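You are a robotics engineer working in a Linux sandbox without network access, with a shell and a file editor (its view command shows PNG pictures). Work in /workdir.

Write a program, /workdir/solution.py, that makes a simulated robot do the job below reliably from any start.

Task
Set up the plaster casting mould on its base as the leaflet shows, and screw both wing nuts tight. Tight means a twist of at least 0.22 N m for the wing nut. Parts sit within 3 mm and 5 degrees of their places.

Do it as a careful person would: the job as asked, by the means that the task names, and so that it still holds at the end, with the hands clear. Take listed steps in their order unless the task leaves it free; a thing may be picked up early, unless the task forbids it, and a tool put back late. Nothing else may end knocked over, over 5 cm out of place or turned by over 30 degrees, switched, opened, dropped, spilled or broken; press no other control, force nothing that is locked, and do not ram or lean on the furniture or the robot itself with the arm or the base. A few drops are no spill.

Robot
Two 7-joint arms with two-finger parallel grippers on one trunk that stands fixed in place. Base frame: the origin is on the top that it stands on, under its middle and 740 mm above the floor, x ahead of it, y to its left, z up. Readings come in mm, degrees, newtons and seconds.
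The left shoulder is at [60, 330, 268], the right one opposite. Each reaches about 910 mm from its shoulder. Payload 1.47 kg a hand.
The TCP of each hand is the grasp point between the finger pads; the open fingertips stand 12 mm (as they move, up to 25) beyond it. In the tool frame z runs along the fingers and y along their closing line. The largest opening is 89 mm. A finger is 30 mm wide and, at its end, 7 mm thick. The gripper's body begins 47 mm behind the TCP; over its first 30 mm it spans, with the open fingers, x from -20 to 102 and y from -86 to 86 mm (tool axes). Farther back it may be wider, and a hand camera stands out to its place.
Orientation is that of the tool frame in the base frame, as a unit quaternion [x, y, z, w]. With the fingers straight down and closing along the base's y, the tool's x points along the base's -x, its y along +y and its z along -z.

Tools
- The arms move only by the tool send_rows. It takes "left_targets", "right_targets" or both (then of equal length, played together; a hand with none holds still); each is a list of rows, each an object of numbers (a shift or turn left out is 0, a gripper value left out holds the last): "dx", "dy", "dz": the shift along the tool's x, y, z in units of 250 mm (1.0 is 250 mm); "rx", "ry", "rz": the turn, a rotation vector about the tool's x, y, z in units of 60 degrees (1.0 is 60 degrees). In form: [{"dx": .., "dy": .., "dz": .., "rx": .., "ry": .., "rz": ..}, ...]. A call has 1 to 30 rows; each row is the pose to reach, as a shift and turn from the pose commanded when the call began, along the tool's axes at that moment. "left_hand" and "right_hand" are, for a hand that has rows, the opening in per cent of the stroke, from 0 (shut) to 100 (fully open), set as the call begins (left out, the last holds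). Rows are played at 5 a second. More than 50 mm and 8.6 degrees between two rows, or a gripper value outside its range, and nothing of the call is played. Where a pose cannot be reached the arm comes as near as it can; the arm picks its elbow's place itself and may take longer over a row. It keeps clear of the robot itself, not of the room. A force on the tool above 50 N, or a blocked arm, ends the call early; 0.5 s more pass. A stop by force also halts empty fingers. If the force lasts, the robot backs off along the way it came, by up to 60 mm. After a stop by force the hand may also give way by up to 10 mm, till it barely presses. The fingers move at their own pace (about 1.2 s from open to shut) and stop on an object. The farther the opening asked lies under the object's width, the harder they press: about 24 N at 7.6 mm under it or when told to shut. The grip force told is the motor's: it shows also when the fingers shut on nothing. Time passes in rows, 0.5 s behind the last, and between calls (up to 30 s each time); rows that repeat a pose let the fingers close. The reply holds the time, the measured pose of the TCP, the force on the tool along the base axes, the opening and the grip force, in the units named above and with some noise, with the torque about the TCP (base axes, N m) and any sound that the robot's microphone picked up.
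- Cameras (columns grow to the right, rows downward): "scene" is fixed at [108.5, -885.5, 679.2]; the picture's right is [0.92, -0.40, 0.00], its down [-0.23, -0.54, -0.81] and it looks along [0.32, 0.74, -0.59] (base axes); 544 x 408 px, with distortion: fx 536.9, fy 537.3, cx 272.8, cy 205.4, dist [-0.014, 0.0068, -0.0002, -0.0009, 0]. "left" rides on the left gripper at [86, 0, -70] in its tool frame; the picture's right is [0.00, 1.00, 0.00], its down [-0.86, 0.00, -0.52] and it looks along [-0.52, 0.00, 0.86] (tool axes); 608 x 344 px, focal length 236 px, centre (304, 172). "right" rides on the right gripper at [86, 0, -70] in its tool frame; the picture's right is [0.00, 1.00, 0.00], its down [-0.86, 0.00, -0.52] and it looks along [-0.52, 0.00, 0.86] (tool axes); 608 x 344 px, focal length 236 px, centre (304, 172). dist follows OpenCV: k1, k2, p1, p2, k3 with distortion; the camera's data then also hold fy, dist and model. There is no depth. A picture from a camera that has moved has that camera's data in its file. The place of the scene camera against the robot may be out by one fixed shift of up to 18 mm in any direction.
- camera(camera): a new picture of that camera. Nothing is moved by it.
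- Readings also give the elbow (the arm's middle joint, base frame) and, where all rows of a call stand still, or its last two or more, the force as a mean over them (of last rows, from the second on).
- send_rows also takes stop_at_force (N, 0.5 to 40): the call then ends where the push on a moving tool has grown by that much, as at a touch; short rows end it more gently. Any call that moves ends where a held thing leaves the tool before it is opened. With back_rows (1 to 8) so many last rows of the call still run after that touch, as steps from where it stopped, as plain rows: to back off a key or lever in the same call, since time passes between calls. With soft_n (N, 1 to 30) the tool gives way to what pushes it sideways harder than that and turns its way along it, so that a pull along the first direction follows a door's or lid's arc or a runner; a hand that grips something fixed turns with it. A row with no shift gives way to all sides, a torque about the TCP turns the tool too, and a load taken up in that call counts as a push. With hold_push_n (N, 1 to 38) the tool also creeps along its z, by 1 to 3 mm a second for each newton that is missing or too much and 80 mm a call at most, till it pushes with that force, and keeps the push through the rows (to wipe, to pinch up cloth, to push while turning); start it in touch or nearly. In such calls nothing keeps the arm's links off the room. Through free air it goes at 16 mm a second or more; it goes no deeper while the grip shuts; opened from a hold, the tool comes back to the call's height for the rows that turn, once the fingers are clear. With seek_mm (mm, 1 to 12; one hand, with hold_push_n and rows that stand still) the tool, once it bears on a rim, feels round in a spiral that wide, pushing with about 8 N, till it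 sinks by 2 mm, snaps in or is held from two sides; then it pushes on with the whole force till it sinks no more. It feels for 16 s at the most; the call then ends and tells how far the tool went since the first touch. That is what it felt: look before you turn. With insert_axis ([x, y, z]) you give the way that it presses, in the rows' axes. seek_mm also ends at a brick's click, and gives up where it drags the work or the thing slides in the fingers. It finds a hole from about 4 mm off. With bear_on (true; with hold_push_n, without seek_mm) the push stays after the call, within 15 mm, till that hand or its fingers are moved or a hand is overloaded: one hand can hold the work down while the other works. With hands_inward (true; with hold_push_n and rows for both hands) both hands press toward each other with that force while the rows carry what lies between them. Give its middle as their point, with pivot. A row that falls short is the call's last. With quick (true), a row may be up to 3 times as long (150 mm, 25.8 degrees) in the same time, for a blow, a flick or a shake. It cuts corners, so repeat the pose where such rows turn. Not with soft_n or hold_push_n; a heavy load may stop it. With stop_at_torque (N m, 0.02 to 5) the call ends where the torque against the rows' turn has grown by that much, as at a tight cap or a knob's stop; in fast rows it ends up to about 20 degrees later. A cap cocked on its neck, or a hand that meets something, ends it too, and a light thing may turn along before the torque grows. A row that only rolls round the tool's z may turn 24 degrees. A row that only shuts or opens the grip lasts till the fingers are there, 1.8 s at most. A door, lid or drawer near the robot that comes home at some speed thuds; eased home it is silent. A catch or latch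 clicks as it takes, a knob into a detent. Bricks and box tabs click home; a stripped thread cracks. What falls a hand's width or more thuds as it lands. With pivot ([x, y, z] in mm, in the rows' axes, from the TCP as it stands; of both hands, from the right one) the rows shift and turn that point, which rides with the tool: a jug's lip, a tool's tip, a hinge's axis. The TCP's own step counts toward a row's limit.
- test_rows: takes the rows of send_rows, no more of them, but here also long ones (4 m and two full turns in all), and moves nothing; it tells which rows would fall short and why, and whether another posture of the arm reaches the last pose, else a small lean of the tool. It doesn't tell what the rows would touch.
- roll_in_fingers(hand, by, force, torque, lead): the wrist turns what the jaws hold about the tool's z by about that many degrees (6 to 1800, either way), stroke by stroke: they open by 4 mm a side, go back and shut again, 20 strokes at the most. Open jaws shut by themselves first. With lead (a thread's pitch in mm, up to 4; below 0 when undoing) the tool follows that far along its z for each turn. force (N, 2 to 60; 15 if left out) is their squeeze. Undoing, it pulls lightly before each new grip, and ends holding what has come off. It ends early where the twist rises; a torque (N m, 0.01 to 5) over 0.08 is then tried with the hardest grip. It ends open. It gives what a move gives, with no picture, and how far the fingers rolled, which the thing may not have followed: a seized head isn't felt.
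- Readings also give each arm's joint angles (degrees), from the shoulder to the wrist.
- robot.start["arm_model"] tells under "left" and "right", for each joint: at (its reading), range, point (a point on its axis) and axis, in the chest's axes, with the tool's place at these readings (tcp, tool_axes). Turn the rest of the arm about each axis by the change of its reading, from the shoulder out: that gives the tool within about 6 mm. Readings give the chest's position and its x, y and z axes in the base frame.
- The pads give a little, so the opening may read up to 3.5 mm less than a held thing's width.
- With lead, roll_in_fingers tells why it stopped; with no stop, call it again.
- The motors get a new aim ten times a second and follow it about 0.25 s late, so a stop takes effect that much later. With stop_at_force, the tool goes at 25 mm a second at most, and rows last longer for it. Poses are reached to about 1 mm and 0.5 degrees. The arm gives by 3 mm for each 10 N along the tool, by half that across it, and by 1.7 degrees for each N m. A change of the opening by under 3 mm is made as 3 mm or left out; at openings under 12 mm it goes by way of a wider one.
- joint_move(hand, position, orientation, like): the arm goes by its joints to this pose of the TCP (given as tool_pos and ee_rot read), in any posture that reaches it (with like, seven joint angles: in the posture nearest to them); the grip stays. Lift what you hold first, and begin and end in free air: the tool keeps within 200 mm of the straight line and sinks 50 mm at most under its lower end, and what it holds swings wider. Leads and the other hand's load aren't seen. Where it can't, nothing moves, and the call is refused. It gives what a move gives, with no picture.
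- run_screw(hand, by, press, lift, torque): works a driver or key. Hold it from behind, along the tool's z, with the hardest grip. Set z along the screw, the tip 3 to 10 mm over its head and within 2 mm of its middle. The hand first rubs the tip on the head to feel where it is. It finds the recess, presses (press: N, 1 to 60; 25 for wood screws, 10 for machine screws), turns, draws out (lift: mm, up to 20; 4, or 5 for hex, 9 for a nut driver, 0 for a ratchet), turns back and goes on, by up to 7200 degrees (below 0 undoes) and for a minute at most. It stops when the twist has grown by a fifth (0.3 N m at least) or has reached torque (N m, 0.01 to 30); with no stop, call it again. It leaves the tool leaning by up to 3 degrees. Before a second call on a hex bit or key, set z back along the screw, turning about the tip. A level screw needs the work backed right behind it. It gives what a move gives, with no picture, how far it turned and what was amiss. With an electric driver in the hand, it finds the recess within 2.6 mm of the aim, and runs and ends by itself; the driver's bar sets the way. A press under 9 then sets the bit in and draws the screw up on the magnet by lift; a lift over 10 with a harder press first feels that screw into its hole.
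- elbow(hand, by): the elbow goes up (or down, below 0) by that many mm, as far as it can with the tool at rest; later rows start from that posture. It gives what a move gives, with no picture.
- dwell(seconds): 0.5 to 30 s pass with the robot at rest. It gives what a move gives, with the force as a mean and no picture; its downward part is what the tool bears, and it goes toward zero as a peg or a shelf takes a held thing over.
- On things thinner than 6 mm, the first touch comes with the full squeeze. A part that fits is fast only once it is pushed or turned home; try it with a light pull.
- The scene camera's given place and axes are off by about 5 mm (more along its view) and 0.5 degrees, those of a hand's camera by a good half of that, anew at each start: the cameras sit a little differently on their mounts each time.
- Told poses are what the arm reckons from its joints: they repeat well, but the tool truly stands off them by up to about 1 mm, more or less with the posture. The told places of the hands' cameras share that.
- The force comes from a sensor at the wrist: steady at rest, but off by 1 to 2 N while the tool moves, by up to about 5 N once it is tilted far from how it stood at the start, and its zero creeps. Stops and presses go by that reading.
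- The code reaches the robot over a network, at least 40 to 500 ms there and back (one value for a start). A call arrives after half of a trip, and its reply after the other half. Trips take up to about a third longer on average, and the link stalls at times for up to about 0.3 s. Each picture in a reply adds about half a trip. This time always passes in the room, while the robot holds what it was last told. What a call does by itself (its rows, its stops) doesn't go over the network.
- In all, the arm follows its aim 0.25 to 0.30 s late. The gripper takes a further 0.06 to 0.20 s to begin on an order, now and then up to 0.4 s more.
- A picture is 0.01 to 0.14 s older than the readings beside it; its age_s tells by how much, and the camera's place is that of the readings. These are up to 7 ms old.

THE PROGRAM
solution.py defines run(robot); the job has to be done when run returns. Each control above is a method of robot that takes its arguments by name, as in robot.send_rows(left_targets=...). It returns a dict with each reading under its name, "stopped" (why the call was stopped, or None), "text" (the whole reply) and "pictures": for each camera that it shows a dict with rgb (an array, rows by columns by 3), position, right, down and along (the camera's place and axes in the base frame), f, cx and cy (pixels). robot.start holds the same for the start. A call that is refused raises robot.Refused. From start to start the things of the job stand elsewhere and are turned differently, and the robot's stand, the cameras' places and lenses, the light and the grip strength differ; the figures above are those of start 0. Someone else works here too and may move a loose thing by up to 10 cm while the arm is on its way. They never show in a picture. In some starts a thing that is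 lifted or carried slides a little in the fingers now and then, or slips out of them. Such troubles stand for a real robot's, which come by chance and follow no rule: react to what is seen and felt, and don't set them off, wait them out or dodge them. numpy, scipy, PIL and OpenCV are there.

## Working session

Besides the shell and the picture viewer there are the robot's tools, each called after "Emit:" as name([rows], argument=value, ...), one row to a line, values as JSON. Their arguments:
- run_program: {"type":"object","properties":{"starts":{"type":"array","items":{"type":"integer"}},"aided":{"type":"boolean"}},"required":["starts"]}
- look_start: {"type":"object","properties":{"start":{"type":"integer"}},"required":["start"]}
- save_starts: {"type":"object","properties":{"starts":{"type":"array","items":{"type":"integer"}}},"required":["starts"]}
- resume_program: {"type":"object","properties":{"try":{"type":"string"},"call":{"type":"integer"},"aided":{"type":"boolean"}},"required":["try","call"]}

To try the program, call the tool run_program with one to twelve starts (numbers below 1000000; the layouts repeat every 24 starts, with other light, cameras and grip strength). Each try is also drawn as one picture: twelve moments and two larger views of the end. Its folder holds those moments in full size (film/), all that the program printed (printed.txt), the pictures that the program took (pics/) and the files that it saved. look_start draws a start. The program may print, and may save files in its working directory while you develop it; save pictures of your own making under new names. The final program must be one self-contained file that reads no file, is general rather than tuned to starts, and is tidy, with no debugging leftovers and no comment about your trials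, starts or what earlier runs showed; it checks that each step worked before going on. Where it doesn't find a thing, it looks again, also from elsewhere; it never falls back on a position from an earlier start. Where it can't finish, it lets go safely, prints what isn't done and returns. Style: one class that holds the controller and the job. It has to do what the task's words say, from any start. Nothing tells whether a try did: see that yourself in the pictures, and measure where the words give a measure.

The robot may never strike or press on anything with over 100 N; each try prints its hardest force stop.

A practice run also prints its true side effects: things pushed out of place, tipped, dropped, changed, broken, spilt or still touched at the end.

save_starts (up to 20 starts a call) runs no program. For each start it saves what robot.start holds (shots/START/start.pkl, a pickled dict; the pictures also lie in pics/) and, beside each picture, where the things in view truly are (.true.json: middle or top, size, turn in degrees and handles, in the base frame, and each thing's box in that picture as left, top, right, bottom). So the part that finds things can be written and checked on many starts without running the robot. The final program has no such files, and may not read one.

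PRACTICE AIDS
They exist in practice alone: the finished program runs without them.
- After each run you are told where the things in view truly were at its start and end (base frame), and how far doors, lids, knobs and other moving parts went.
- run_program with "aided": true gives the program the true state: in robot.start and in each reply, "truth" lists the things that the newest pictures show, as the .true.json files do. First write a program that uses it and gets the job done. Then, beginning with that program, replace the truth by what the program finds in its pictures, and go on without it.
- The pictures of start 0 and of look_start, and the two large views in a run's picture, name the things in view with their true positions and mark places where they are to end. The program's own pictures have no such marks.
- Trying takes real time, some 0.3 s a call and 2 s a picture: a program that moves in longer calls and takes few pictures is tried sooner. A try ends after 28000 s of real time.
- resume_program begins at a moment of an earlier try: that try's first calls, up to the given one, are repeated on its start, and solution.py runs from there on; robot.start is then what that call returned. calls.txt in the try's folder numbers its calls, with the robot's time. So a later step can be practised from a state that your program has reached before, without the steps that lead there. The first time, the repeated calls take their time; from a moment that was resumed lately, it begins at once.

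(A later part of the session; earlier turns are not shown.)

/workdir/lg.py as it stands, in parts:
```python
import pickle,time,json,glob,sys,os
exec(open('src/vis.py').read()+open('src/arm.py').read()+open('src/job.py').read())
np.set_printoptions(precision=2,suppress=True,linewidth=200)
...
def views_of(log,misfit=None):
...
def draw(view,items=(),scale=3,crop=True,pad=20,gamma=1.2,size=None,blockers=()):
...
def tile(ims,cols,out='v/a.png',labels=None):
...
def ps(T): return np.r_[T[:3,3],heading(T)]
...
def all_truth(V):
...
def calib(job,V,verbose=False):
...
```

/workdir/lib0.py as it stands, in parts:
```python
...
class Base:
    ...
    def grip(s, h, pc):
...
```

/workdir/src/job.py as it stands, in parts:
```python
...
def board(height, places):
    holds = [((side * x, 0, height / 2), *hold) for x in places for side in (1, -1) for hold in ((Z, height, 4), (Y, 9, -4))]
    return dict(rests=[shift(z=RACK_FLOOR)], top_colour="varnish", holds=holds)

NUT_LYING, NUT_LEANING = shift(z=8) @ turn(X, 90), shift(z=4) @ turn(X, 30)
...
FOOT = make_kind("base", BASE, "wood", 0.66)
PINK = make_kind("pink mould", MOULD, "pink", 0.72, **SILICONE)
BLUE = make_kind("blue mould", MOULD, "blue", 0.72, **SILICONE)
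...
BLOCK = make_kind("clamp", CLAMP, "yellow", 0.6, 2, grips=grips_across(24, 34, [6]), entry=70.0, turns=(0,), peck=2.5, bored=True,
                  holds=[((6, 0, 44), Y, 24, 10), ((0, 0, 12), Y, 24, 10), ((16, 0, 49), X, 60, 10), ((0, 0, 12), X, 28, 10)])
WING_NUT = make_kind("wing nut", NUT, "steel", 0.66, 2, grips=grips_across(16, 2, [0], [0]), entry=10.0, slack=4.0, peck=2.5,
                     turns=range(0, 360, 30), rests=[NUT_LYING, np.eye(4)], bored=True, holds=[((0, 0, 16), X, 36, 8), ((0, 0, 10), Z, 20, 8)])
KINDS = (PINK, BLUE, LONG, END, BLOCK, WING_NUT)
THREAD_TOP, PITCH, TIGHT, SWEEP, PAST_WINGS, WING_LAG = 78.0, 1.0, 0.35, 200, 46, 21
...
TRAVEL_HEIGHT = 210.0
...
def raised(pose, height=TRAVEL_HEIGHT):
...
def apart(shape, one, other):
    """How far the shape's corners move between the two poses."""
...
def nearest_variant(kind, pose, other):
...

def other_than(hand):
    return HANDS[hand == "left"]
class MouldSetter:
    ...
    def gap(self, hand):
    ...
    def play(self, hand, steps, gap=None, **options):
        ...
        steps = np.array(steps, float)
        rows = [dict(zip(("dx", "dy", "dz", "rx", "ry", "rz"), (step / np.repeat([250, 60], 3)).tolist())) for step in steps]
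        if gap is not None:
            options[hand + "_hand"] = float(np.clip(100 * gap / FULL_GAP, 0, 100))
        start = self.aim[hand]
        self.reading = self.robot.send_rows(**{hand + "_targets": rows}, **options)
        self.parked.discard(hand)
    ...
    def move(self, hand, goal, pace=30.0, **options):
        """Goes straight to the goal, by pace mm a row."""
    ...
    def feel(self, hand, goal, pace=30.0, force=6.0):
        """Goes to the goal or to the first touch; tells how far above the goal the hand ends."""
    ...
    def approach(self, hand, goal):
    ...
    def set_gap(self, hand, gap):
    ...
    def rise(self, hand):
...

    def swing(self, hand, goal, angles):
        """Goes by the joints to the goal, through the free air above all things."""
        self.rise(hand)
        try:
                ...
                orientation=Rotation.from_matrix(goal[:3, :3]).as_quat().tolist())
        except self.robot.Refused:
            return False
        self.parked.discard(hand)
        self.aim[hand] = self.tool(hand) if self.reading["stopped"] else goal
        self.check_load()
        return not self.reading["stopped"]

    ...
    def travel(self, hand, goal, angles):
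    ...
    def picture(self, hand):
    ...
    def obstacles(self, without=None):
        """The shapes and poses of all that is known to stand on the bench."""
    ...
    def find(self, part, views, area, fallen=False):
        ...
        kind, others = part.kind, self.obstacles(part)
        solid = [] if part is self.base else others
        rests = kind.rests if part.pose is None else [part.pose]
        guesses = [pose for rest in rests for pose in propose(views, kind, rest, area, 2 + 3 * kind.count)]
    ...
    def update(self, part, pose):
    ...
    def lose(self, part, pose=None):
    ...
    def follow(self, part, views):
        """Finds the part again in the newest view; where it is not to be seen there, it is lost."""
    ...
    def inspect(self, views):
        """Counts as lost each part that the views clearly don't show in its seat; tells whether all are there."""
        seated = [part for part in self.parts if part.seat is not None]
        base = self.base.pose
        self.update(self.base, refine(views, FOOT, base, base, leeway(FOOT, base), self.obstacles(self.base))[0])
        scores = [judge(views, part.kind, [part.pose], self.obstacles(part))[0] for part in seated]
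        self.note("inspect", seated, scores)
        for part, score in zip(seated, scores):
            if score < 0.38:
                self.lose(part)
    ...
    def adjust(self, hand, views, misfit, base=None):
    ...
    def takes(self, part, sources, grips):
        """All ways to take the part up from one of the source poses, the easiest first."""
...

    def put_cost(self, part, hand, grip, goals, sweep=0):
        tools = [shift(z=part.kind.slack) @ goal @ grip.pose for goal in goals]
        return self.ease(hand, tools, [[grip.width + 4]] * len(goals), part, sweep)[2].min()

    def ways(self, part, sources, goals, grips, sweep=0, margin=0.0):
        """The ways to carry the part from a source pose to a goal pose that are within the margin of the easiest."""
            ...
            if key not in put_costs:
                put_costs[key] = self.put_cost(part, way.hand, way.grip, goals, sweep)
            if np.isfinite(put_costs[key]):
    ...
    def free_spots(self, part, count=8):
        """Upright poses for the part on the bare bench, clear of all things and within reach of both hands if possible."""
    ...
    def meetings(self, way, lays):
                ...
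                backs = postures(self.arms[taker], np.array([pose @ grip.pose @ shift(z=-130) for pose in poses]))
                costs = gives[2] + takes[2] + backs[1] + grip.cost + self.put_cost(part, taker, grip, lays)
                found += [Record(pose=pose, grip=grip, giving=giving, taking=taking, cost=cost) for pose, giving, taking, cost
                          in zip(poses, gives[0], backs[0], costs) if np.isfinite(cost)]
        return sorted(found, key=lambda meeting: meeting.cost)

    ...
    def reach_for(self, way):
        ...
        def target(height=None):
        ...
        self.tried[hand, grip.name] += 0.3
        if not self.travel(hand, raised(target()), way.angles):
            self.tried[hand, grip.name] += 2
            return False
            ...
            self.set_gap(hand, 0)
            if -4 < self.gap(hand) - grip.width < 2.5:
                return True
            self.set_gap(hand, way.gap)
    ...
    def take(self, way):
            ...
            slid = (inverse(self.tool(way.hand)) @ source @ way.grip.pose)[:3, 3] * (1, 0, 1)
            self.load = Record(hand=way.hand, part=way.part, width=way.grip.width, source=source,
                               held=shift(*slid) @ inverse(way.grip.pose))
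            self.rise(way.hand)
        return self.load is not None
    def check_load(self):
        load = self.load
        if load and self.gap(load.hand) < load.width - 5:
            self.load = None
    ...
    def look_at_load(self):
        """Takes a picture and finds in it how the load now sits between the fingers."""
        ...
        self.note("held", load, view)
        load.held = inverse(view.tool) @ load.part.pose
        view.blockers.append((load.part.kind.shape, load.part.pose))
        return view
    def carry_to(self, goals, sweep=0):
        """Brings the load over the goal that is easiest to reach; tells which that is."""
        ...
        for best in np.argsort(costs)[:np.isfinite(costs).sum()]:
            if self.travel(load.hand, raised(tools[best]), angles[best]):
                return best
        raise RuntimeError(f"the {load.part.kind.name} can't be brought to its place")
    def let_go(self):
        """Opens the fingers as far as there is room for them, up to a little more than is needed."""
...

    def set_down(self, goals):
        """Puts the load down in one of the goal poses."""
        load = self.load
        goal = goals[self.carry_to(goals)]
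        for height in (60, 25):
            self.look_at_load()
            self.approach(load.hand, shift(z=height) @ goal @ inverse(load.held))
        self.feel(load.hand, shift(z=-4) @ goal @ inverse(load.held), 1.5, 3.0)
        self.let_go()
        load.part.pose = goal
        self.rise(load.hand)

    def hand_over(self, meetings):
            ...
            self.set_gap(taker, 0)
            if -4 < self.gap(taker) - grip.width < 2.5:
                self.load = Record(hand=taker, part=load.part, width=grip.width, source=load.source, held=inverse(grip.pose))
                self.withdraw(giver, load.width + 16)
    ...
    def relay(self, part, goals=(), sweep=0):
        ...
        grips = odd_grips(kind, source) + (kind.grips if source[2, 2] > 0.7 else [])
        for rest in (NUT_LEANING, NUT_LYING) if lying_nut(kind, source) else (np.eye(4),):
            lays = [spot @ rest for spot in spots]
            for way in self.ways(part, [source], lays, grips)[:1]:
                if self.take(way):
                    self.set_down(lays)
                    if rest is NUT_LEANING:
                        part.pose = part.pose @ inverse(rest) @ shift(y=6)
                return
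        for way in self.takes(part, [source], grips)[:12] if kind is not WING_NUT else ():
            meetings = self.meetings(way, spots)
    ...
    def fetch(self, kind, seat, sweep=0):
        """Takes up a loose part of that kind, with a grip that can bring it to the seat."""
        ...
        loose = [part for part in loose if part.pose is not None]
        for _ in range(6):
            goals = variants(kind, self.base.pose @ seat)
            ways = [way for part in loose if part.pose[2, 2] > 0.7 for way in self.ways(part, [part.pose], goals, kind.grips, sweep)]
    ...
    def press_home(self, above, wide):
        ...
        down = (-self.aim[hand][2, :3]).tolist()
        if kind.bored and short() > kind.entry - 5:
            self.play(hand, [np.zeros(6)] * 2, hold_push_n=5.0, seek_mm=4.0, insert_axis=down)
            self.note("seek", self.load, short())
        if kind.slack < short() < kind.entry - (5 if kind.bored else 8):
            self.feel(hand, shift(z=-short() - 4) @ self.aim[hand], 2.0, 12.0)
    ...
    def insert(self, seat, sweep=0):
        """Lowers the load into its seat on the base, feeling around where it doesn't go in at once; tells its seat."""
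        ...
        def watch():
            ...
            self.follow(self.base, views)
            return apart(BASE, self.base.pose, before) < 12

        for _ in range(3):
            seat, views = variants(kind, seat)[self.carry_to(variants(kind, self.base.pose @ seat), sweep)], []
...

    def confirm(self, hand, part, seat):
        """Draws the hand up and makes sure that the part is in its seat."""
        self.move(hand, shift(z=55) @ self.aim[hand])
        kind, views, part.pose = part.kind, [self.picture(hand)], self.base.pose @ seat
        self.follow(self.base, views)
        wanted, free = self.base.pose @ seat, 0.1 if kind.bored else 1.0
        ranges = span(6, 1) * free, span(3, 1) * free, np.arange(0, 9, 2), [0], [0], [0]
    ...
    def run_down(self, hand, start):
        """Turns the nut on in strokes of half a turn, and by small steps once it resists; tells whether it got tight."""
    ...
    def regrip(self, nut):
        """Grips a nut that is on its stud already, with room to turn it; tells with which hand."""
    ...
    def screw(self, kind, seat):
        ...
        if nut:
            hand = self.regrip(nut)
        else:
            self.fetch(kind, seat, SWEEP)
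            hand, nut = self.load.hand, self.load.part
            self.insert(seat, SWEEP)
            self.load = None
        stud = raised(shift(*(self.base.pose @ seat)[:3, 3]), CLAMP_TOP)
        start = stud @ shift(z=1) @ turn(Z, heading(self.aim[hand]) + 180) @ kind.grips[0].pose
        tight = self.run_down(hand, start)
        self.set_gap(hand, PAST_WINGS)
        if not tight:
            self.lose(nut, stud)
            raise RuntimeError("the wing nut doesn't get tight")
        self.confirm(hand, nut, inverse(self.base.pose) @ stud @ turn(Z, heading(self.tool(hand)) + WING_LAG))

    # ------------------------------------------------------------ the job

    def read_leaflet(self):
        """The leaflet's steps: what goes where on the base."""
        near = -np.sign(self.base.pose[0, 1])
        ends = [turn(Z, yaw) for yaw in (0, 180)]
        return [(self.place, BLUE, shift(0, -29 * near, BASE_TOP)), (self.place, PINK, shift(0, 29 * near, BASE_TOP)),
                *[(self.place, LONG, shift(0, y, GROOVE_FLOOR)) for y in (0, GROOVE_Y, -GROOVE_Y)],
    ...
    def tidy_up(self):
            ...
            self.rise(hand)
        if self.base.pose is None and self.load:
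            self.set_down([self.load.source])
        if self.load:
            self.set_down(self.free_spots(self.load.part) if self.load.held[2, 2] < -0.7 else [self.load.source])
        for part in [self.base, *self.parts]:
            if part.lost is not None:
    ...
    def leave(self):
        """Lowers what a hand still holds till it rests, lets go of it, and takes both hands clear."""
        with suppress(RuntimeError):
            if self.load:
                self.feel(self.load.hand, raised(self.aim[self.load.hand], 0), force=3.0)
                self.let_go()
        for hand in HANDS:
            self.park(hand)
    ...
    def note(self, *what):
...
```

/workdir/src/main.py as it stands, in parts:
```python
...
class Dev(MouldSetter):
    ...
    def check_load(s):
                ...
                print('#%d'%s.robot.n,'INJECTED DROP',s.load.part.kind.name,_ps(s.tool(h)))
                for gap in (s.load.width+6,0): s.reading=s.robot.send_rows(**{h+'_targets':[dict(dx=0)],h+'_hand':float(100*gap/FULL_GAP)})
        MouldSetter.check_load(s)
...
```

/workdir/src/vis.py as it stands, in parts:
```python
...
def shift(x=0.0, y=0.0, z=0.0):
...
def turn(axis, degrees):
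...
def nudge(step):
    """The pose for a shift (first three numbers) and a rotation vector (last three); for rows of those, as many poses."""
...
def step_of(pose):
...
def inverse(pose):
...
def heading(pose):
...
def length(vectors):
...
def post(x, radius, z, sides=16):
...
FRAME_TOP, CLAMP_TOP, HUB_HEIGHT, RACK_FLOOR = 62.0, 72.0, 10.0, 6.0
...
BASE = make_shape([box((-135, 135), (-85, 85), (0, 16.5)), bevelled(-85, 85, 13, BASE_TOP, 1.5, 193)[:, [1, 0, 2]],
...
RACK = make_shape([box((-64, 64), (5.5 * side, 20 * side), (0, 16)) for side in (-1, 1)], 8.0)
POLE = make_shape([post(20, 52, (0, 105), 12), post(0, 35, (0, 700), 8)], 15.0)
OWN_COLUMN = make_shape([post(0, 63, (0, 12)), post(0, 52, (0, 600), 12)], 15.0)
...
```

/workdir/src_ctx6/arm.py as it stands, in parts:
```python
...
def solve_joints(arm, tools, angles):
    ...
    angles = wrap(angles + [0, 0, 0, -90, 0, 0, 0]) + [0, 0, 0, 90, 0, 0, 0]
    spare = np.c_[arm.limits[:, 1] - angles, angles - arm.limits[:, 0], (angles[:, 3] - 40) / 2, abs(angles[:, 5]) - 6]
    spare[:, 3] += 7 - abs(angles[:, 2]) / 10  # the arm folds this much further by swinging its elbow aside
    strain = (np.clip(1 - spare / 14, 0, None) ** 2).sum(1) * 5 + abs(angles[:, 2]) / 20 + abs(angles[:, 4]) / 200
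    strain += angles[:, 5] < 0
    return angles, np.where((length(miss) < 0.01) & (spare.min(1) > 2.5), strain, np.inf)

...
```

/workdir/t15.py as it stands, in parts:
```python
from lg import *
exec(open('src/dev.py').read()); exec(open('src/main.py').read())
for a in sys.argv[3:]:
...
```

```bash
cd /workdir && cat > t59.py <<'E'
from t48 import *
K={'pink':PINK,'blue':BLUE,'base':FOOT,'clamp':BLOCK}
for run in sys.argv[1:]:
    job,V=views_of(short(run,47)); 
    for h in HANDS:
        W=[v for v in V[:6] if v.hand==h]; m=rough_misfit(W); job.adjust(h,W,m); print(h,'rough',step_of(m).round(1),'fingers',step_of(job.misfit[h]).round(2))
    V=V[:12]; P=calib(job,V)
    T=[(K[n],p) for n,p in all_truth(V) if n in K]
    tb=[p for k,p in T if k is FOOT][0]
    print('base',ps(P['left']),'true',ps(tb))
    for h in HANDS:
        W=[v for v in V if v.hand==h]
        print(h,'est ',step_of(job.misfit[h]).round(2),[ '%.2f'%finger_equations(v,1.5)[2].mean() for v in W])
        print('   per view',[step_of(inverse(tb)@nearest_variant(FOOT,refine([v],FOOT,tb,tb,(10,10,.1,.05,.05,10),[(STUDS,tb)],(7,5,3,3,2,1.5))[0],tb))[[0,1,5]].round(1) for v in W])
        likely=np.array([6,6,6,1,1,1]); total=step_of(job.misfit[h])/likely
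        for reach in (7,4,3,2,1.5):
            for v in W: v.pose=v.told@nudge(total*likely)
            eq=[all_equations(W,k,p,[(STUDS,p)] if k is FOOT else [],reach) for k,p in T]
            e,w,s,bp,bc=map(np.concatenate,zip(*eq)); S=bc*likely
            total+=np.linalg.solve(S.T@(S*w[:,None])+np.eye(6),S.T@(e*w)-total)
        print(h,'true',(total*likely).round(2),'%.2f'%s.mean(),[ '%.2f'%finger_equations(v,1.5)[2].mean() for v in W])
E
timeout 500 python t59.py runs/031_start111 runs/031_start112 runs/031_start148 | sed 's/array//g'
```

```text
left rough [4. 0. 2. 0. 0. 0.] fingers [ 3.75 -0.47  0.69 -0.01  0.09  0.13]
right rough [-2.  1.  6.  0.  0.  0.] fingers [-1.48  0.72  4.33 -0.02 -0.06  0.01]
base [ 220.65 -137.97    0.08    3.39] true [ 222. -137.    0. -177.]
left est  [ 4.29 -0.73  0.8  -0.12 -0.2   0.04] ['0.47', '0.44', '0.43', '0.43', '0.46', '0.42']
   per view [([-1.2,  0.5,  0.7]), ([0., 0., 0.]), ([-1.6,  1.2,  0.5]), ([-0.9,  0.3,  0.5]), ([-0.5,  0.5,  0.5]), ([-1.9,  0.4,  0.5])]
left true [ 3.75 -0.48  0.43 -0.07 -0.23  0.18] 0.37 ['0.15', '0.15', '0.16', '0.12', '0.16', '0.16']
right est  [-1.1   0.95  4.28  0.09 -0.21  0.08] ['0.57', '0.56', '0.49', '0.50', '0.53', '0.47']
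   per view [([ 0.2, -0.1,  0.3]), ([ 0.6, -1. ,  0.5]), ([ 0.4, -1.3,  0.3]), ([ 0.3, -0.2,  0.4]), ([ 0. , -0. ,  0.3]), ([ 0.3, -0.3,  0.4])]
right true [-0.88  0.92  4.52  0.1  -0.26  0.05] 0.49 ['0.44', '0.43', '0.41', '0.38', '0.43', '0.39']
left rough [-2.  1.  4.  0.  0.  0.] fingers [-2.07  1.13  2.46 -0.03  0.03  0.34]
right rough [-2. -1. -2.  0.  0.  0.] fingers [-1.33 -0.99 -2.62 -0.03 -0.08 -0.14]
base [ 228.24 -115.47   -0.07   -0.67] true [ 226. -115.    0.  179.]
left est  [-2.18  1.62  2.39  0.21  0.11  0.42] ['0.49', '0.51', '0.47', '0.42', '0.53', '0.51']
   per view [([ 2.5, -0.5,  0.4]), ([0.8, 0.3, 0.5]), ([ 1.2, -1.8,  0.4]), ([ 0.6, -1.7,  0.3]), ([ 0.8, -1.8,  0.3]), ([ 0.8, -1.7,  0.4])]
left true [-2.15  1.47  3.24  0.25  0.24  0.37] 0.42 ['0.24', '0.25', '0.26', '0.23', '0.25', '0.23']
right est  [-0.8  -1.54 -2.27 -0.4  -0.27 -0.  ] ['0.54', '0.55', '0.43', '0.53', '0.52', '0.48']
   per view [([-0.5,  0.2,  0.4]), ([-0. , -1.2,  0.2]), ([-0.5, -0.2,  0.3]), ([-0.5, -0.1,  0.3]), ([-0.5,  0.1,  0.4]), ([-0.6, -0.2,  0.5])]
right true [-0.59 -1.17 -1.76 -0.38 -0.3  -0.1 ] 0.54 ['0.33', '0.34', '0.29', '0.32', '0.34', '0.27']
left rough [0. 1. 8. 0. 0. 0.] fingers [ 0.15  1.38  7.11 -0.02  0.01  0.1 ]
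right rough [ 0. -4. -6.  0.  0.  0.] fingers [ 0.03 -3.23 -6.5   0.03 -0.    0.16]
base [ 207.22 -146.42    0.05  165.57] true [ 208. -146.    0.  -14.]
left est  [ 0.6   1.56  7.12  0.04 -0.22  0.05] ['0.50', '0.50', '0.42', '0.46', '0.43', '0.39']
   per view [([-0.6, -1.1, -0.3]), ([ 0.,  0., -0.]), ([-0.4, -0.6, -0.4]), ([ 0.2, -0.4, -0.3]), ([ 0.6, -0.2, -0.3]), ([-0.1,  0. , -0.2])]
left true [ 0.96  0.88  7.95 -0.01 -0.29 -0.05] 0.48 ['0.15', '0.15', '0.14', '0.14', '0.11', '0.12']
right est  [ 0.51 -3.08 -6.57  0.12 -0.19  0.22] ['0.54', '0.55', '0.49', '0.48', '0.47', '0.55']
   per view [([ 0. , -0.1, -0.5]), ([-0.4,  0.8, -0.5]), ([-0.1,  0.3, -0.6]), ([ 0.1,  0.4, -0.4]), ([ 1.2,  0.1, -0.3]), ([ 0.2,  0.6, -0.2])]
right true [ 1.04 -3.67 -6.    0.05 -0.31  0.14] 0.51 ['0.24', '0.23', '0.24', '0.20', '0.22', '0.23']
```

```bash
cd /workdir && cat > t60.py <<'E'
from t48 import *
run=sys.argv[1]; ns=list(map(int,sys.argv[2:]))
job,V=views_of(short(run,max(ns)+3)); calib(job,V); ims=[]
for v in V:
    if v.n in ns:
        tb=[p for n,p in all_truth([v]) if n=='base'][0]
        for start in (-4,0,4):
            p,s=refine([v],FOOT,tb@shift(start),tb,(10,10,.1,.05,.05,10),[(STUDS,tb)])
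            print(v.n,start,step_of(inverse(tb)@p).round(1),'%.2f'%s,judge([v],FOOT,[p],[(STUDS,tb)]))
        ims.append(draw(v,[(BASE,tb)],scale=2.2,crop=False))
tile(ims,1)
E
python t60.py runs/031_start111 44 46; grep -E "^#(4[0-9]|3[0-9]) " runs/031_start111/log.txt | cut -c1-120
```

```text
44 -4 [-3.1 -0.1 -0.   0.   0.   0.5] 0.29 [0.62]
44 0 [-3.  -0.1  0.  -0.   0.   0.4] 0.29 [0.61]
44 4 [ 4.9 -0.  -0.  -0.   0.   0.5] 0.24 [0.39]
46 -4 [-3.5 -0.5  0.  -0.  -0.   0.2] 0.24 [0.67]
46 0 [-3.4 -0.5  0.  -0.  -0.   0.2] 0.24 [0.66]
46 4 [ 3.2 -0.5  0.  -0.  -0.   0.2] 0.22 [0.66]
#32 find pink mould [350.8 103.5   0.    5.9] tilt0 0.88 [0.65 0.53]
#32 find blue mould [ 55.8 106.9  -0.   16.5] tilt0 0.82 [0.59 0.55]
#32 find long board [ 417.8 -115.7    6.    90.2] tilt0 0.77 [0.75 0.73]
#32 find long board [ 457.9 -115.5    6.    90.3] tilt0 0.75 [0.73 0.5 ]
#32 find long board [ 497.9 -115.7    6.    90.6] tilt0 0.74 [0.5  0.48]
#32 find end board [ 279.5 -304.4    6.    -0. ] tilt0 0.77 [0.74 0.55]
#32 find end board [ 279.2 -346.4    6.    -0.1] tilt0 0.78 [0.57 0.51]
#32 find clamp [ 448.6 -390.     0.   166.8] tilt0 0.83 [0.82 0.66]
#32 find clamp [ 350.4 -387.9    0.  -145.5] tilt0 0.82 [0.67 0.48]
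#32 find wing nut [378.5  41.4   8.1  39.8] tilt90 0.77 [0.74 0.55]
#32 find wing nut [480.7  17.4   8.  106.9] tilt90 0.74 [0.57 0.55]
#36    follow [ 56.2 105.9   0.   16.8] 0.00 blue mould [0.89 0.89 0.63]
#38    follow [ 55.  106.3   0.   16.7] 0.07 blue mould [0.77 0.77 0.73]
#44 held [ 0.7 -0.1 -0.3  0.   0.1  0. ]
#44    follow [ 225.  -136.7    0.1    3.5] 0.00 base [0.76 0.76 0.18]
#46 held [ 0.   0.1 -0.5  0.  -0.3 -0.1]
#46    follow [ 225.  -136.6    0.1    3.4] 0.00 base [0.79 0.78 0.65]
#48 peck short 6.9 [0.3, 0.5, 0.4]
```

View /workdir/v/a.png

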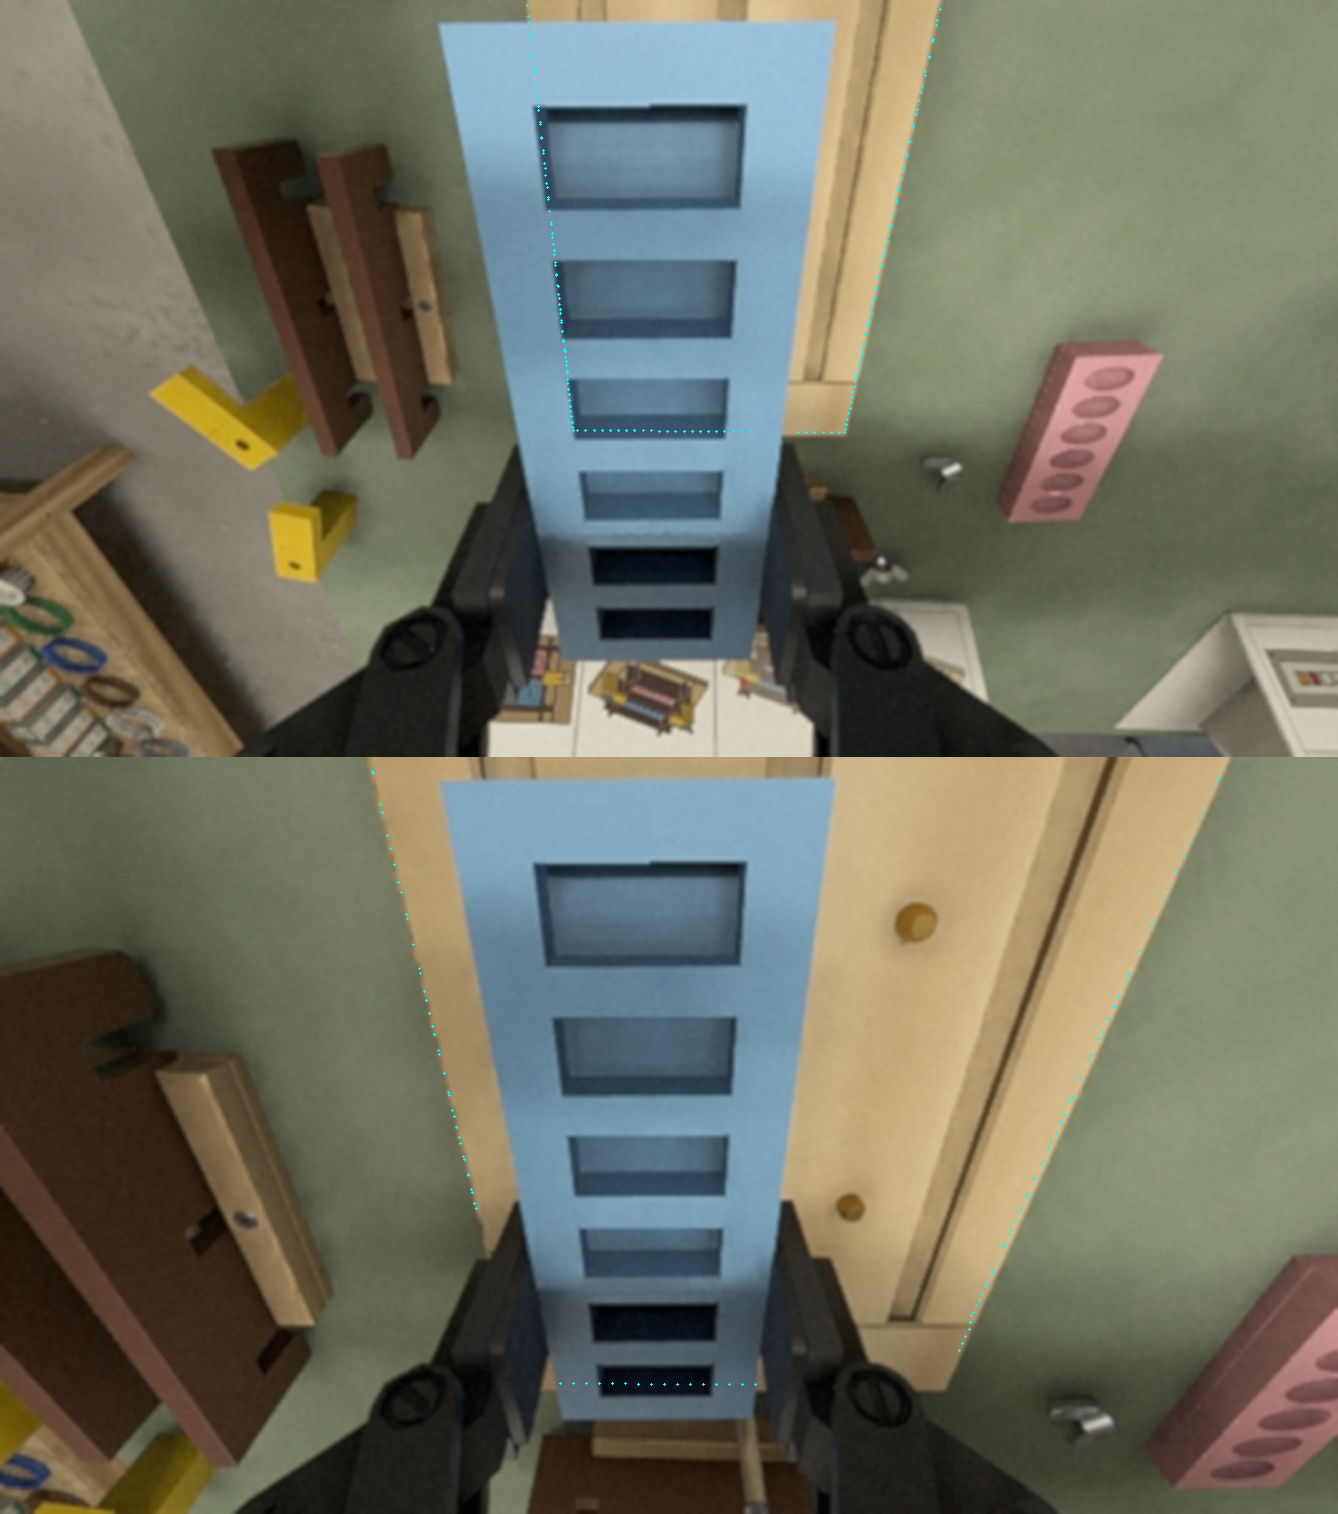

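```bash
cd /workdir && for f in runs/028_start1{03,11,13,24,26}/log.txt runs/031*/log.txt; do awk -v f=$f '/^TAKE/{k=substr($2,1,1)} /peck short/{n++} /wiggle short/{w=w "w"} /CONFIRM/{ printf "%s%d%s ",k,n,w; n=0; w=""} END{print f}' $f; done | sed 's/runs\///; s/\/log.txt//'; grep -h CONFIRM runs/028*/log.txt runs/031*/log.txt | grep -v wing | sed -E 's/.*CONFIRM ([a-z]+)[a-z ]*\[(.*)\] q([0-9.]+).*/\1 \2 \3/' | awk '{ if ($2*$2>4||$3*$3>4||$4*$4>4||$8<0.3) print }'
```

```text
b1 p2 l2 l1 l1 e1 e3 c1 c1 w1 w1 028_start103
b2 p7 l1 l4wwww l1w e1 e2w e8 c1 c1 w1 w1 028_start111
b1 p1 l1 l1 l1 e1 e1 c1 c1 w1 w1 028_start113
b1 p1 l1 l1 l1 e1 e1 c1 c1 w1 w1 028_start124
b1 p1 l1 l1 l1 e3 e1 c1 c1 w1 w1 028_start126
b1 p1 l1 l1 l1 e1 e1 c1 c1 w1 031_start110
b8 p2 l1 l1w l1 l1 e1 e3 c1 c1 w1 031_start111
b2 p1 l1 l1 l1 e1 e1 c1 c1 w1 031_start112
b1 p1 l1 l1 l1 e3 e1 c1 c1 w1 031_start126
b1 p1 l2 l1 l1 e1 e1 c1 c1 w1 w1 031_start146
b1 p8 l1 l1 l1w e4 e2 c1 c1 w1 w1 031_start148
b1 p1 l1 l1w l1w e1 e1 c1 c1 031_start153
b1 p1 l1 l1 l1 e1 e1 c1 c1 w1 w1 031_start155
end -2.9  0.6 -0.1 -0.  -0.5  0.3 0.62
long -3.2 -0.8  3.1  0.   0.   0.2 0.53
clamp -0.3 -0.1  2.4  0.2 -0.3 -0.5 0.46
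blue -2.3 -0.9  1.1 -0.  -0.1 -0.1 0.71
long -0.1  0.2  4.3  0.   0.9  0.  0.46
long -2.8  0.1  3.3 -0.   0.6  0.1 0.49
long -2.7  0.4  2.2  0.   0.1  0.1 0.41
pink  2.3  0.8  1.1  0.   0.1 -0.3 0.72
```

```bash
cd /workdir && cp -r src src_ctx7 && python - <<'E'
p='src/job.py'; s=open(p).read()
def rep(a,b):
    global s
    assert s.count(a)==1,(s.count(a),a)
    s=s.replace(a,b)
rep("((0, 0, 10), Z, 20, 8)])","((0, 0, 8), Z, 16, 8)])")
rep('''def other_than(hand):''','''def rows_for(hand, steps):
    return {hand + "_targets": [dict(zip(("dx", "dy", "dz", "rx", "ry", "rz"), (step / np.repeat([250, 60], 3)).tolist()))
                                for step in steps]}


def other_than(hand):''')
rep('''        rows = [dict(zip(("dx", "dy", "dz", "rx", "ry", "rz"), (step / np.repeat([250, 60], 3)).tolist())) for step in steps]
''','')
rep('''send_rows(**{hand + "_targets": rows}, **options)''','''send_rows(**rows_for(hand, steps), **options)''')
rep('''    def swing(self, hand, goal, angles):
        """Goes by the joints to the goal, through the free air above all things."""
''','''    def reaches(self, hand, goal, anyhow=False):
        """Whether the arm can go straight to the goal or, with anyhow, reach it in some posture."""
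        text = self.robot.test_rows(**rows_for(hand, [step_of(inverse(self.aim[hand]) @ goal)]))["text"]
        return "fall short" not in text or anyhow and "another posture" in text

    def swing(self, hand, goal, angles, halve=True):
        """Goes by the joints to the goal, through the free air above all things; in two halves if need be."""
''')
rep('''        except self.robot.Refused:
            return False
        self.parked''','''        except self.robot.Refused:
            middle = (angles + self.reading[hand + "_joint angles"]) / 2
            halfway = raised(chain(self.arms[hand], middle[None])[2][0], TRAVEL_HEIGHT + 50)
            return (halve and self.reaches(hand, goal, True) and self.swing(hand, halfway, middle, False)
                    and self.swing(hand, goal, angles, False))
        self.parked''')
rep('''        solid = [] if part is self.base else others
''','''        solid = [other for other in others if part is not self.base and not (kind.bored and other[0] is STUDS)]
''')
rep('''        seated = [part for part in self.parts if part.seat is not None]
        base = self.base.pose
        self.update(self.base, refine(views, FOOT, base, base, leeway(FOOT, base), self.obstacles(self.base))[0])
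        scores = [judge(views, part.kind, [part.pose], self.obstacles(part))[0] for part in seated]
''','''        seated = [part for part in self.parts if part.seat is not None and part.kind is not WING_NUT]
        self.update(self.base, locate_resting(views, FOOT, self.base.pose, self.obstacles(self.base)))
        play = nudge(grid(span(2, 1), span(2, 1), [0], [0], [0], [0]))
        scores = [judge(views, part.kind, [part.pose, *part.pose @ play], self.obstacles(part)).max() for part in seated]
''')
rep("if score < 0.38:","if score < 0.5:")
rep('''        if not self.travel(hand, raised(target()), way.angles):
''','''        if not (self.travel(hand, raised(target()), way.angles) and self.reaches(hand, target())):
''')
rep("if -4 < self.gap(hand) - grip.width < 2.5:\n                return True","if holds(grip, self.gap(hand)):\n                return True")
rep("if -4 < self.gap(taker) - grip.width < 2.5:","if holds(grip, self.gap(taker)):")
rep('''def rows_for(''','''def holds(grip, gap):
    return abs(gap - grip.width) < 4.5


def rows_for(''')
rep('''    holds = [((side * x, 0, height / 2), *hold) for x in places for side in (1, -1) for hold in ((Z, height, 4), (Y, 9, -4))]
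    return dict(rests=[shift(z=RACK_FLOOR)], top_colour="varnish", holds=holds)''','''    return dict(rests=[shift(z=RACK_FLOOR)], top_colour="varnish", holds=[
        ((side * x, 0, height / 2), *hold) for x in places for side in (1, -1) for hold in ((Z, height, 4), (Y, 9, -4))])''')
rep('''            self.load = Record(hand=way.hand, part=way.part, width=way.grip.width, source=source,
                               held=shift(*slid) @ inverse(way.grip.pose))
''','''            self.load = Record(hand=way.hand, part=way.part, grip=way.grip, source=source,
                               held=shift(*slid) @ inverse(way.grip.pose))
''')
rep("self.load = Record(hand=taker, part=load.part, width=grip.width, source=load.source, held=inverse(grip.pose))",
    "self.load = Record(hand=taker, part=load.part, grip=grip, source=meeting.lay, held=inverse(grip.pose))")
s=s.replace("load.width","load.grip.width")
rep('''        load.held = inverse(view.tool) @ load.part.pose
''','''        view.slid = apart(FINGER_ENDS, view.tool, load.part.pose @ inverse(load.held)) > 6
        load.held = inverse(view.tool) @ load.part.pose
''')
rep('''            if self.travel(load.hand, raised(tools[best]), angles[best]):
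''','''            if self.travel(load.hand, raised(tools[best]), angles[best]) and self.reaches(load.hand, tools[best]):
''')
rep('''    def set_down(self, goals):
        """Puts the load down in one of the goal poses."""
        load = self.load
        goal = goals[self.carry_to(goals)]
        for height in (60, 25):
            self.look_at_load()
            self.approach(load.hand, shift(z=height) @ goal @ inverse(load.held))
        self.feel(load.hand, shift(z=-4) @ goal @ inverse(load.held), 1.5, 3.0)
        self.let_go()
        load.part.pose = goal
        self.rise(load.hand)
''','''    def lay(self, pose, tool):
        """Lowers the hand toward the tool pose till the load rests, in about that pose, and lets go of it."""
        load = self.load
        self.feel(load.hand, shift(z=-4) @ tool, 1.5, 3.0)
        self.let_go()
        load.part.pose = pose
        self.rise(load.hand)

    def set_down(self, goals):
        """Puts the load down in one of the goal poses; chooses anew if it slides in the fingers."""
        load = self.load
        for _ in range(4):
            goal = goals[self.carry_to(goals)]
            for height in (60, 25):
                if self.look_at_load().slid:
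                    break
                self.approach(load.hand, shift(z=height) @ goal @ inverse(load.held))
            else:
                return self.lay(goal, goal @ inverse(load.held))
        raise RuntimeError(f"the {load.part.kind.name} keeps sliding in the fingers")

    def put_back(self):
        """Takes the load back the way it came, however it now sits in the fingers."""
        hand, tool = self.load.hand, self.load.source @ self.load.grip.pose
        self.travel(hand, raised(tool), postures(self.arms[hand], tool[None], raised(tool)[None])[0][0])
        tool = raised(self.aim[hand], tool[2, 3])
        self.feel(hand, shift(z=25) @ tool)
        self.lay(self.load.source, tool)
''')
rep('''                costs = gives[2] + takes[2] + backs[1] + grip.cost + self.put_cost(part, taker, grip, lays)
                found += [Record(pose=pose, grip=grip, giving=giving, taking=taking, cost=cost) for pose, giving, taking, cost
                          in zip(poses, gives[0], backs[0], costs) if np.isfinite(cost)]
''','''                puts = self.put_costs(part, taker, grip, lays)
                costs = gives[2] + takes[2] + backs[1] + grip.cost + puts.min()
                found += [Record(pose=pose, grip=grip, giving=giving, taking=taking, lay=lays[puts.argmin()], cost=cost)
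                          for pose, giving, taking, cost in zip(poses, gives[0], backs[0], costs) if np.isfinite(cost)]
''')
rep("def put_cost(self,","def put_costs(self,")
rep("[[grip.width + 4]] * len(goals), part, sweep)[2].min()","[[grip.width + 4]] * len(goals), part, sweep)[2]")
rep("put_costs[key] = self.put_cost(part, way.hand, way.grip, goals, sweep)","put_costs[key] = self.put_costs(part, way.hand, way.grip, goals, sweep).min()")
rep('''        for rest in (NUT_LEANING, NUT_LYING) if lying_nut(kind, source) else (np.eye(4),):
            lays = [spot @ rest for spot in spots]
            for way in self.ways(part, [source], lays, grips)[:1]:
                if self.take(way):
                    self.set_down(lays)
                    if rest is NUT_LEANING:
                        part.pose = part.pose @ inverse(rest) @ shift(y=6)
                return
''','''        rests = ((NUT_LEANING, 0), (NUT_LYING, 8)) if lying_nut(kind, source) else ((np.eye(4), 0),)
        plans = [(way.cost + detour, way, rest) for rest, detour in rests
                 for way in self.ways(part, [source], [spot @ rest for spot in spots], grips)[:1]]
        if plans:
            _, way, rest = min(plans, key=lambda plan: plan[0])
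            if self.take(way):
                self.set_down([spot @ rest for spot in spots])
                if rest is NUT_LEANING:
                    part.pose = part.pose @ inverse(rest) @ shift(y=6)
            return
''')
rep("        for _ in range(6):\n            goals","        for _ in range(10):\n            goals")
rep('''        if kind.bored and short() > kind.entry - 5:
            self.play(hand, [np.zeros(6)] * 2, hold_push_n=5.0, seek_mm=4.0, insert_axis=down)
            self.note("seek", self.load, short())
''','''        for seeking in ({}, {"seek_mm": 4.0}):
            if kind.bored and short() > kind.entry - 5:
                self.play(hand, [np.zeros(6)] * 4, hold_push_n=5.0, insert_axis=down, **seeking)
                self.note("seek", self.load, short())
''')
rep('''            return apart(BASE, self.base.pose, before) < 12

        for _ in range(3):''','''            return apart(BASE, self.base.pose, before) < 12 and not views[-1].slid

        for _ in range(4):''')
rep('''    def confirm(self, hand, part, seat):
        """Draws the hand up and makes sure that the part is in its seat."""
        self.move(hand, shift(z=55) @ self.aim[hand])
        kind, views, part.pose = part.kind, [self.picture(hand)], self.base.pose @ seat
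        self.follow(self.base, views)
        wanted, free''','''    def stand_back(self, hand):
        """Draws the hand up from the base and sees where that now is; gives the views."""
        self.move(hand, shift(z=55) @ self.aim[hand])
        views = [self.picture(hand)]
        self.follow(self.base, views)
        return views

    def confirm(self, hand, part, seat):
        """Makes sure that the part just let go is in its seat."""
        part.pose = self.base.pose @ seat
        kind, views = part.kind, self.stand_back(hand)
        wanted, free''')
rep('''        if nut:
            hand = self.regrip(nut)
        else:
            self.fetch(kind, seat, SWEEP)
            hand, nut = self.load.hand, self.load.part
            self.insert(seat, SWEEP)
            self.load = None
        stud = raised(shift(*(self.base.pose @ seat)[:3, 3]), CLAMP_TOP)
        start = stud @ shift(z=1) @ turn(Z, heading(self.aim[hand]) + 180) @ kind.grips[0].pose
        tight = self.run_down(hand, start)
        self.set_gap(hand, PAST_WINGS)
        if not tight:
            self.lose(nut, stud)
            raise RuntimeError("the wing nut doesn't get tight")
        self.confirm(hand, nut, inverse(self.base.pose) @ stud @ turn(Z, heading(self.tool(hand)) + WING_LAG))
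''','''        if nut:
            hand = self.regrip(nut)
        else:
            self.fetch(kind, seat, SWEEP)
            hand, nut = self.load.hand, self.load.part
            self.insert(seat, SWEEP)
            nut.pose, self.load = self.tool(hand) @ self.load.held, None
            self.update(self.base, shift(*(nut.pose - self.base.pose @ seat)[:2, 3]) @ self.base.pose)
        stud = shift(*nut.pose[:2, 3], CLAMP_TOP)
        start = stud @ shift(z=1) @ turn(Z, heading(self.aim[hand]) + 180) @ kind.grips[0].pose
        if length(self.aim[hand][:2, 2]) > 0.04:
            self.set_gap(hand, 26)
            self.move(hand, shift(z=4.5) @ start)
            self.set_gap(hand, 0)
        tight = self.run_down(hand, start)
        self.set_gap(hand, PAST_WINGS)
        if not tight:
            self.lose(nut, stud)
            raise RuntimeError("the wing nut doesn't get tight")
        nut.seat = raised(seat, CLAMP_TOP) @ turn(Z, heading(self.tool(hand)) + WING_LAG - heading(self.base.pose))
        self.stand_back(hand)
''')
rep('''        if self.base.pose is None and self.load:
            self.set_down([self.load.source])
        if self.load:
            self.set_down(self.free_spots(self.load.part) if self.load.held[2, 2] < -0.7 else [self.load.source])
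''','''        if self.load:
            self.put_back()
''')
rep('''        """Lowers what a hand still holds till it rests, lets go of it, and takes both hands clear."""
        with suppress(RuntimeError):
            if self.load:
                self.feel(self.load.hand, raised(self.aim[self.load.hand], 0), force=3.0)
                self.let_go()
''','''        """Puts back what a hand still holds, and takes both hands clear."""
        with suppress(RuntimeError):
            if self.load:
                self.put_back()
''')
open(p,'w').write(s)
p='src/arm.py'; s=open(p).read()
rep("(angles[:, 3] - 40) / 2, abs(angles[:, 5]) - 6]","(angles[:, 3] - 44) / 2, abs(angles[:, 5]) - 8]")
rep("spare[:, 3] += 7 - abs","spare[:, 3] += 5 - abs")
rep("spare.min(1) > 2.5","spare.min(1) > 0.5")
open(p,'w').write(s)
p='src/vis.py'; s=open(p).read()
rep("post(0, 35, (0, 700), 8)","post(0, 22, (0, 700), 8)")
open(p,'w').write(s)
p='src/main.py'; s=open(p).read()
rep("s.load.width+6","s.load.grip.width+6")
open(p,'w').write(s)
E
grep -n "np.c_\[arm.limits" -A3 src/arm.py | cut -c1-170; cat t9.py | head -40; cat mkstate.py
```

```text
40:    spare = np.c_[arm.limits[:, 1] - angles, angles - arm.limits[:, 0], (angles[:, 3] - 44) / 2, abs(angles[:, 5]) - 8]
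41-    spare[:, 3] += 5 - abs(angles[:, 2]) / 10  # the arm folds this much further by swinging its elbow aside
42-    strain = (np.clip(1 - spare / 14, 0, None) ** 2).sum(1) * 5 + abs(angles[:, 2]) / 20 + abs(angles[:, 4]) / 200
43-    strain += angles[:, 5] < 0
from lg import *
def true_job(s):
    r=[r for r in glob.glob('runs/01[45]_*') if int(r.split('start')[1])%24==s]
    if r: return staged(r[0])[0]
    job,V=staged('014_start0'); T={}
    for f in glob.glob('shots/%d/pics/*.true.json'%s):
        d=json.load(open(f)); d=d if isinstance(d,list) else d.get('things',d)
        for t in d: T[(t['name'],tuple(t['centre']))]=t
    P=[true_pose(t) for t in T.values() if t['name'] in TNAME]
    K={'pink':PINK,'blue':BLUE,'long':LONG,'end':END,'clamp':BLOCK,'nut':WING_NUT}
    job.parts=[Record(kind=K[n],pose=p,seat=None,lost=None) for n,p in P if n in K]
    job.base.pose=[p for n,p in P if n=='base'][0]
    y=np.mean([p[1,3] for n,p in P if n=='long'])
    job.fixtures=[(LEAFLET,shift(527,y))]+[(RACK, raised(p.pose, 0)) for p in job.parts if p.kind in (LONG, END)]
    return job
for s in map(int,sys.argv[1:] if __name__=='__main__' else ()):
    job=true_job(s); job.parts=[p for p in job.parts if p.pose is not None]; t0=time.time(); print(s,end=': ')
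    for act,kind,seat in job.read_leaflet():
        goals=variants(kind,job.base.pose@seat); sweep=SWEEP*(kind is WING_NUT)
        loose=[p for p in job.parts if p.kind is kind and p.seat is None]
        if not loose: continue
        ways=[w for p in loose if p.pose[2,2]>.7 for w in job.ways(p,[p.pose],goals,kind.grips,sweep)]
        def show(w): 
            g=w.grip.pose if kind is not WING_NUT else w.part.pose@w.grip.pose; g=g if kind is not WING_NUT else shift(*-w.part.pose[:3,3])@g
            print('%s%s x%.0f t%.0f c%.0f'%(kind.name[0],w.hand[0].upper(),g[0,3]+fingertip(w.grip.width)*g[0,2],np.degrees(np.arccos(-g[2,2])),w.cost),end=' | '); return True
        if ways:
            w=min(ways,key=lambda w:w.cost); part=w.part; show(w)
        else:
            part=loose[0]; print('~',end='')
            job.take=show
            job.set_down=lambda l: print('z%.0f'%l[0][2,3],end=' ')
            try: job.relay(part,goals,sweep)
            except RuntimeError as e: print('FAIL',e,end=' ')
        part.seat=seat; part.pose=job.base.pose@seat
    print('%.0fs'%(time.time()-t0))
"""mkstate.py RUN N: the job's state when call N of that run has returned (a setback or a step's start)"""
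from lg import *
import io,contextlib
run,N=sys.argv[1],int(sys.argv[2])
class Stop(Exception): pass
ns={}; exec(open('runs/%s/solution.py'%run).read(),ns)
names={id(v):k for k,v in ns.items() if k.isupper() and isinstance(v,Record)}
class F(Fake):
    done=0
    def __getattr__(s,name):
        f=Fake.__getattr__(s,name)
        def call(**kw):
            if s.done>=N: raise Stop
            r=f(**kw); s.done+=1; return r
        return call
cls=ns['MouldSetter']
if ns.get('DROPS') or ns.get('STATE'):
    class Quiet(ns['Dev']):
        def note(s,*a): pass
    cls=Quiet
j=cls(F(load(run))); j.rng=np.random.default_rng(int(j.robot.start['pictures']['scene']['rgb'].sum())%100000+ns.get('SEED',0))
try:
    with contextlib.redirect_stdout(io.StringIO()): j.do_job()
except Stop: pass
ov=[{k:v for k,v in vars(v).items() if k not in('maps',)} for v in j.overview]
L=j.load and {**vars(j.load),'part':[i for i,p in enumerate(j.parts) if p is j.load.part][0]}
pickle.dump(dict(start=j.robot.start,parts=[(p.pose,p.seat,p.lost) for p in [j.base,*j.parts]],misfit=j.misfit,bench=j.bench,camera=j.camera,aim=j.aim,parked=j.parked,load=L,
   fixtures=[(names[id(a)],b) for a,b in j.fixtures],overview=ov),open('data/state_%s_%d.pk'%(run,N),'wb'))
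print('state',[(p.kind.name[:5],p.seat is not None,p.lost is not None) for p in j.parts if p.seat is not None or p.lost is not None],'load',bool(L))
```

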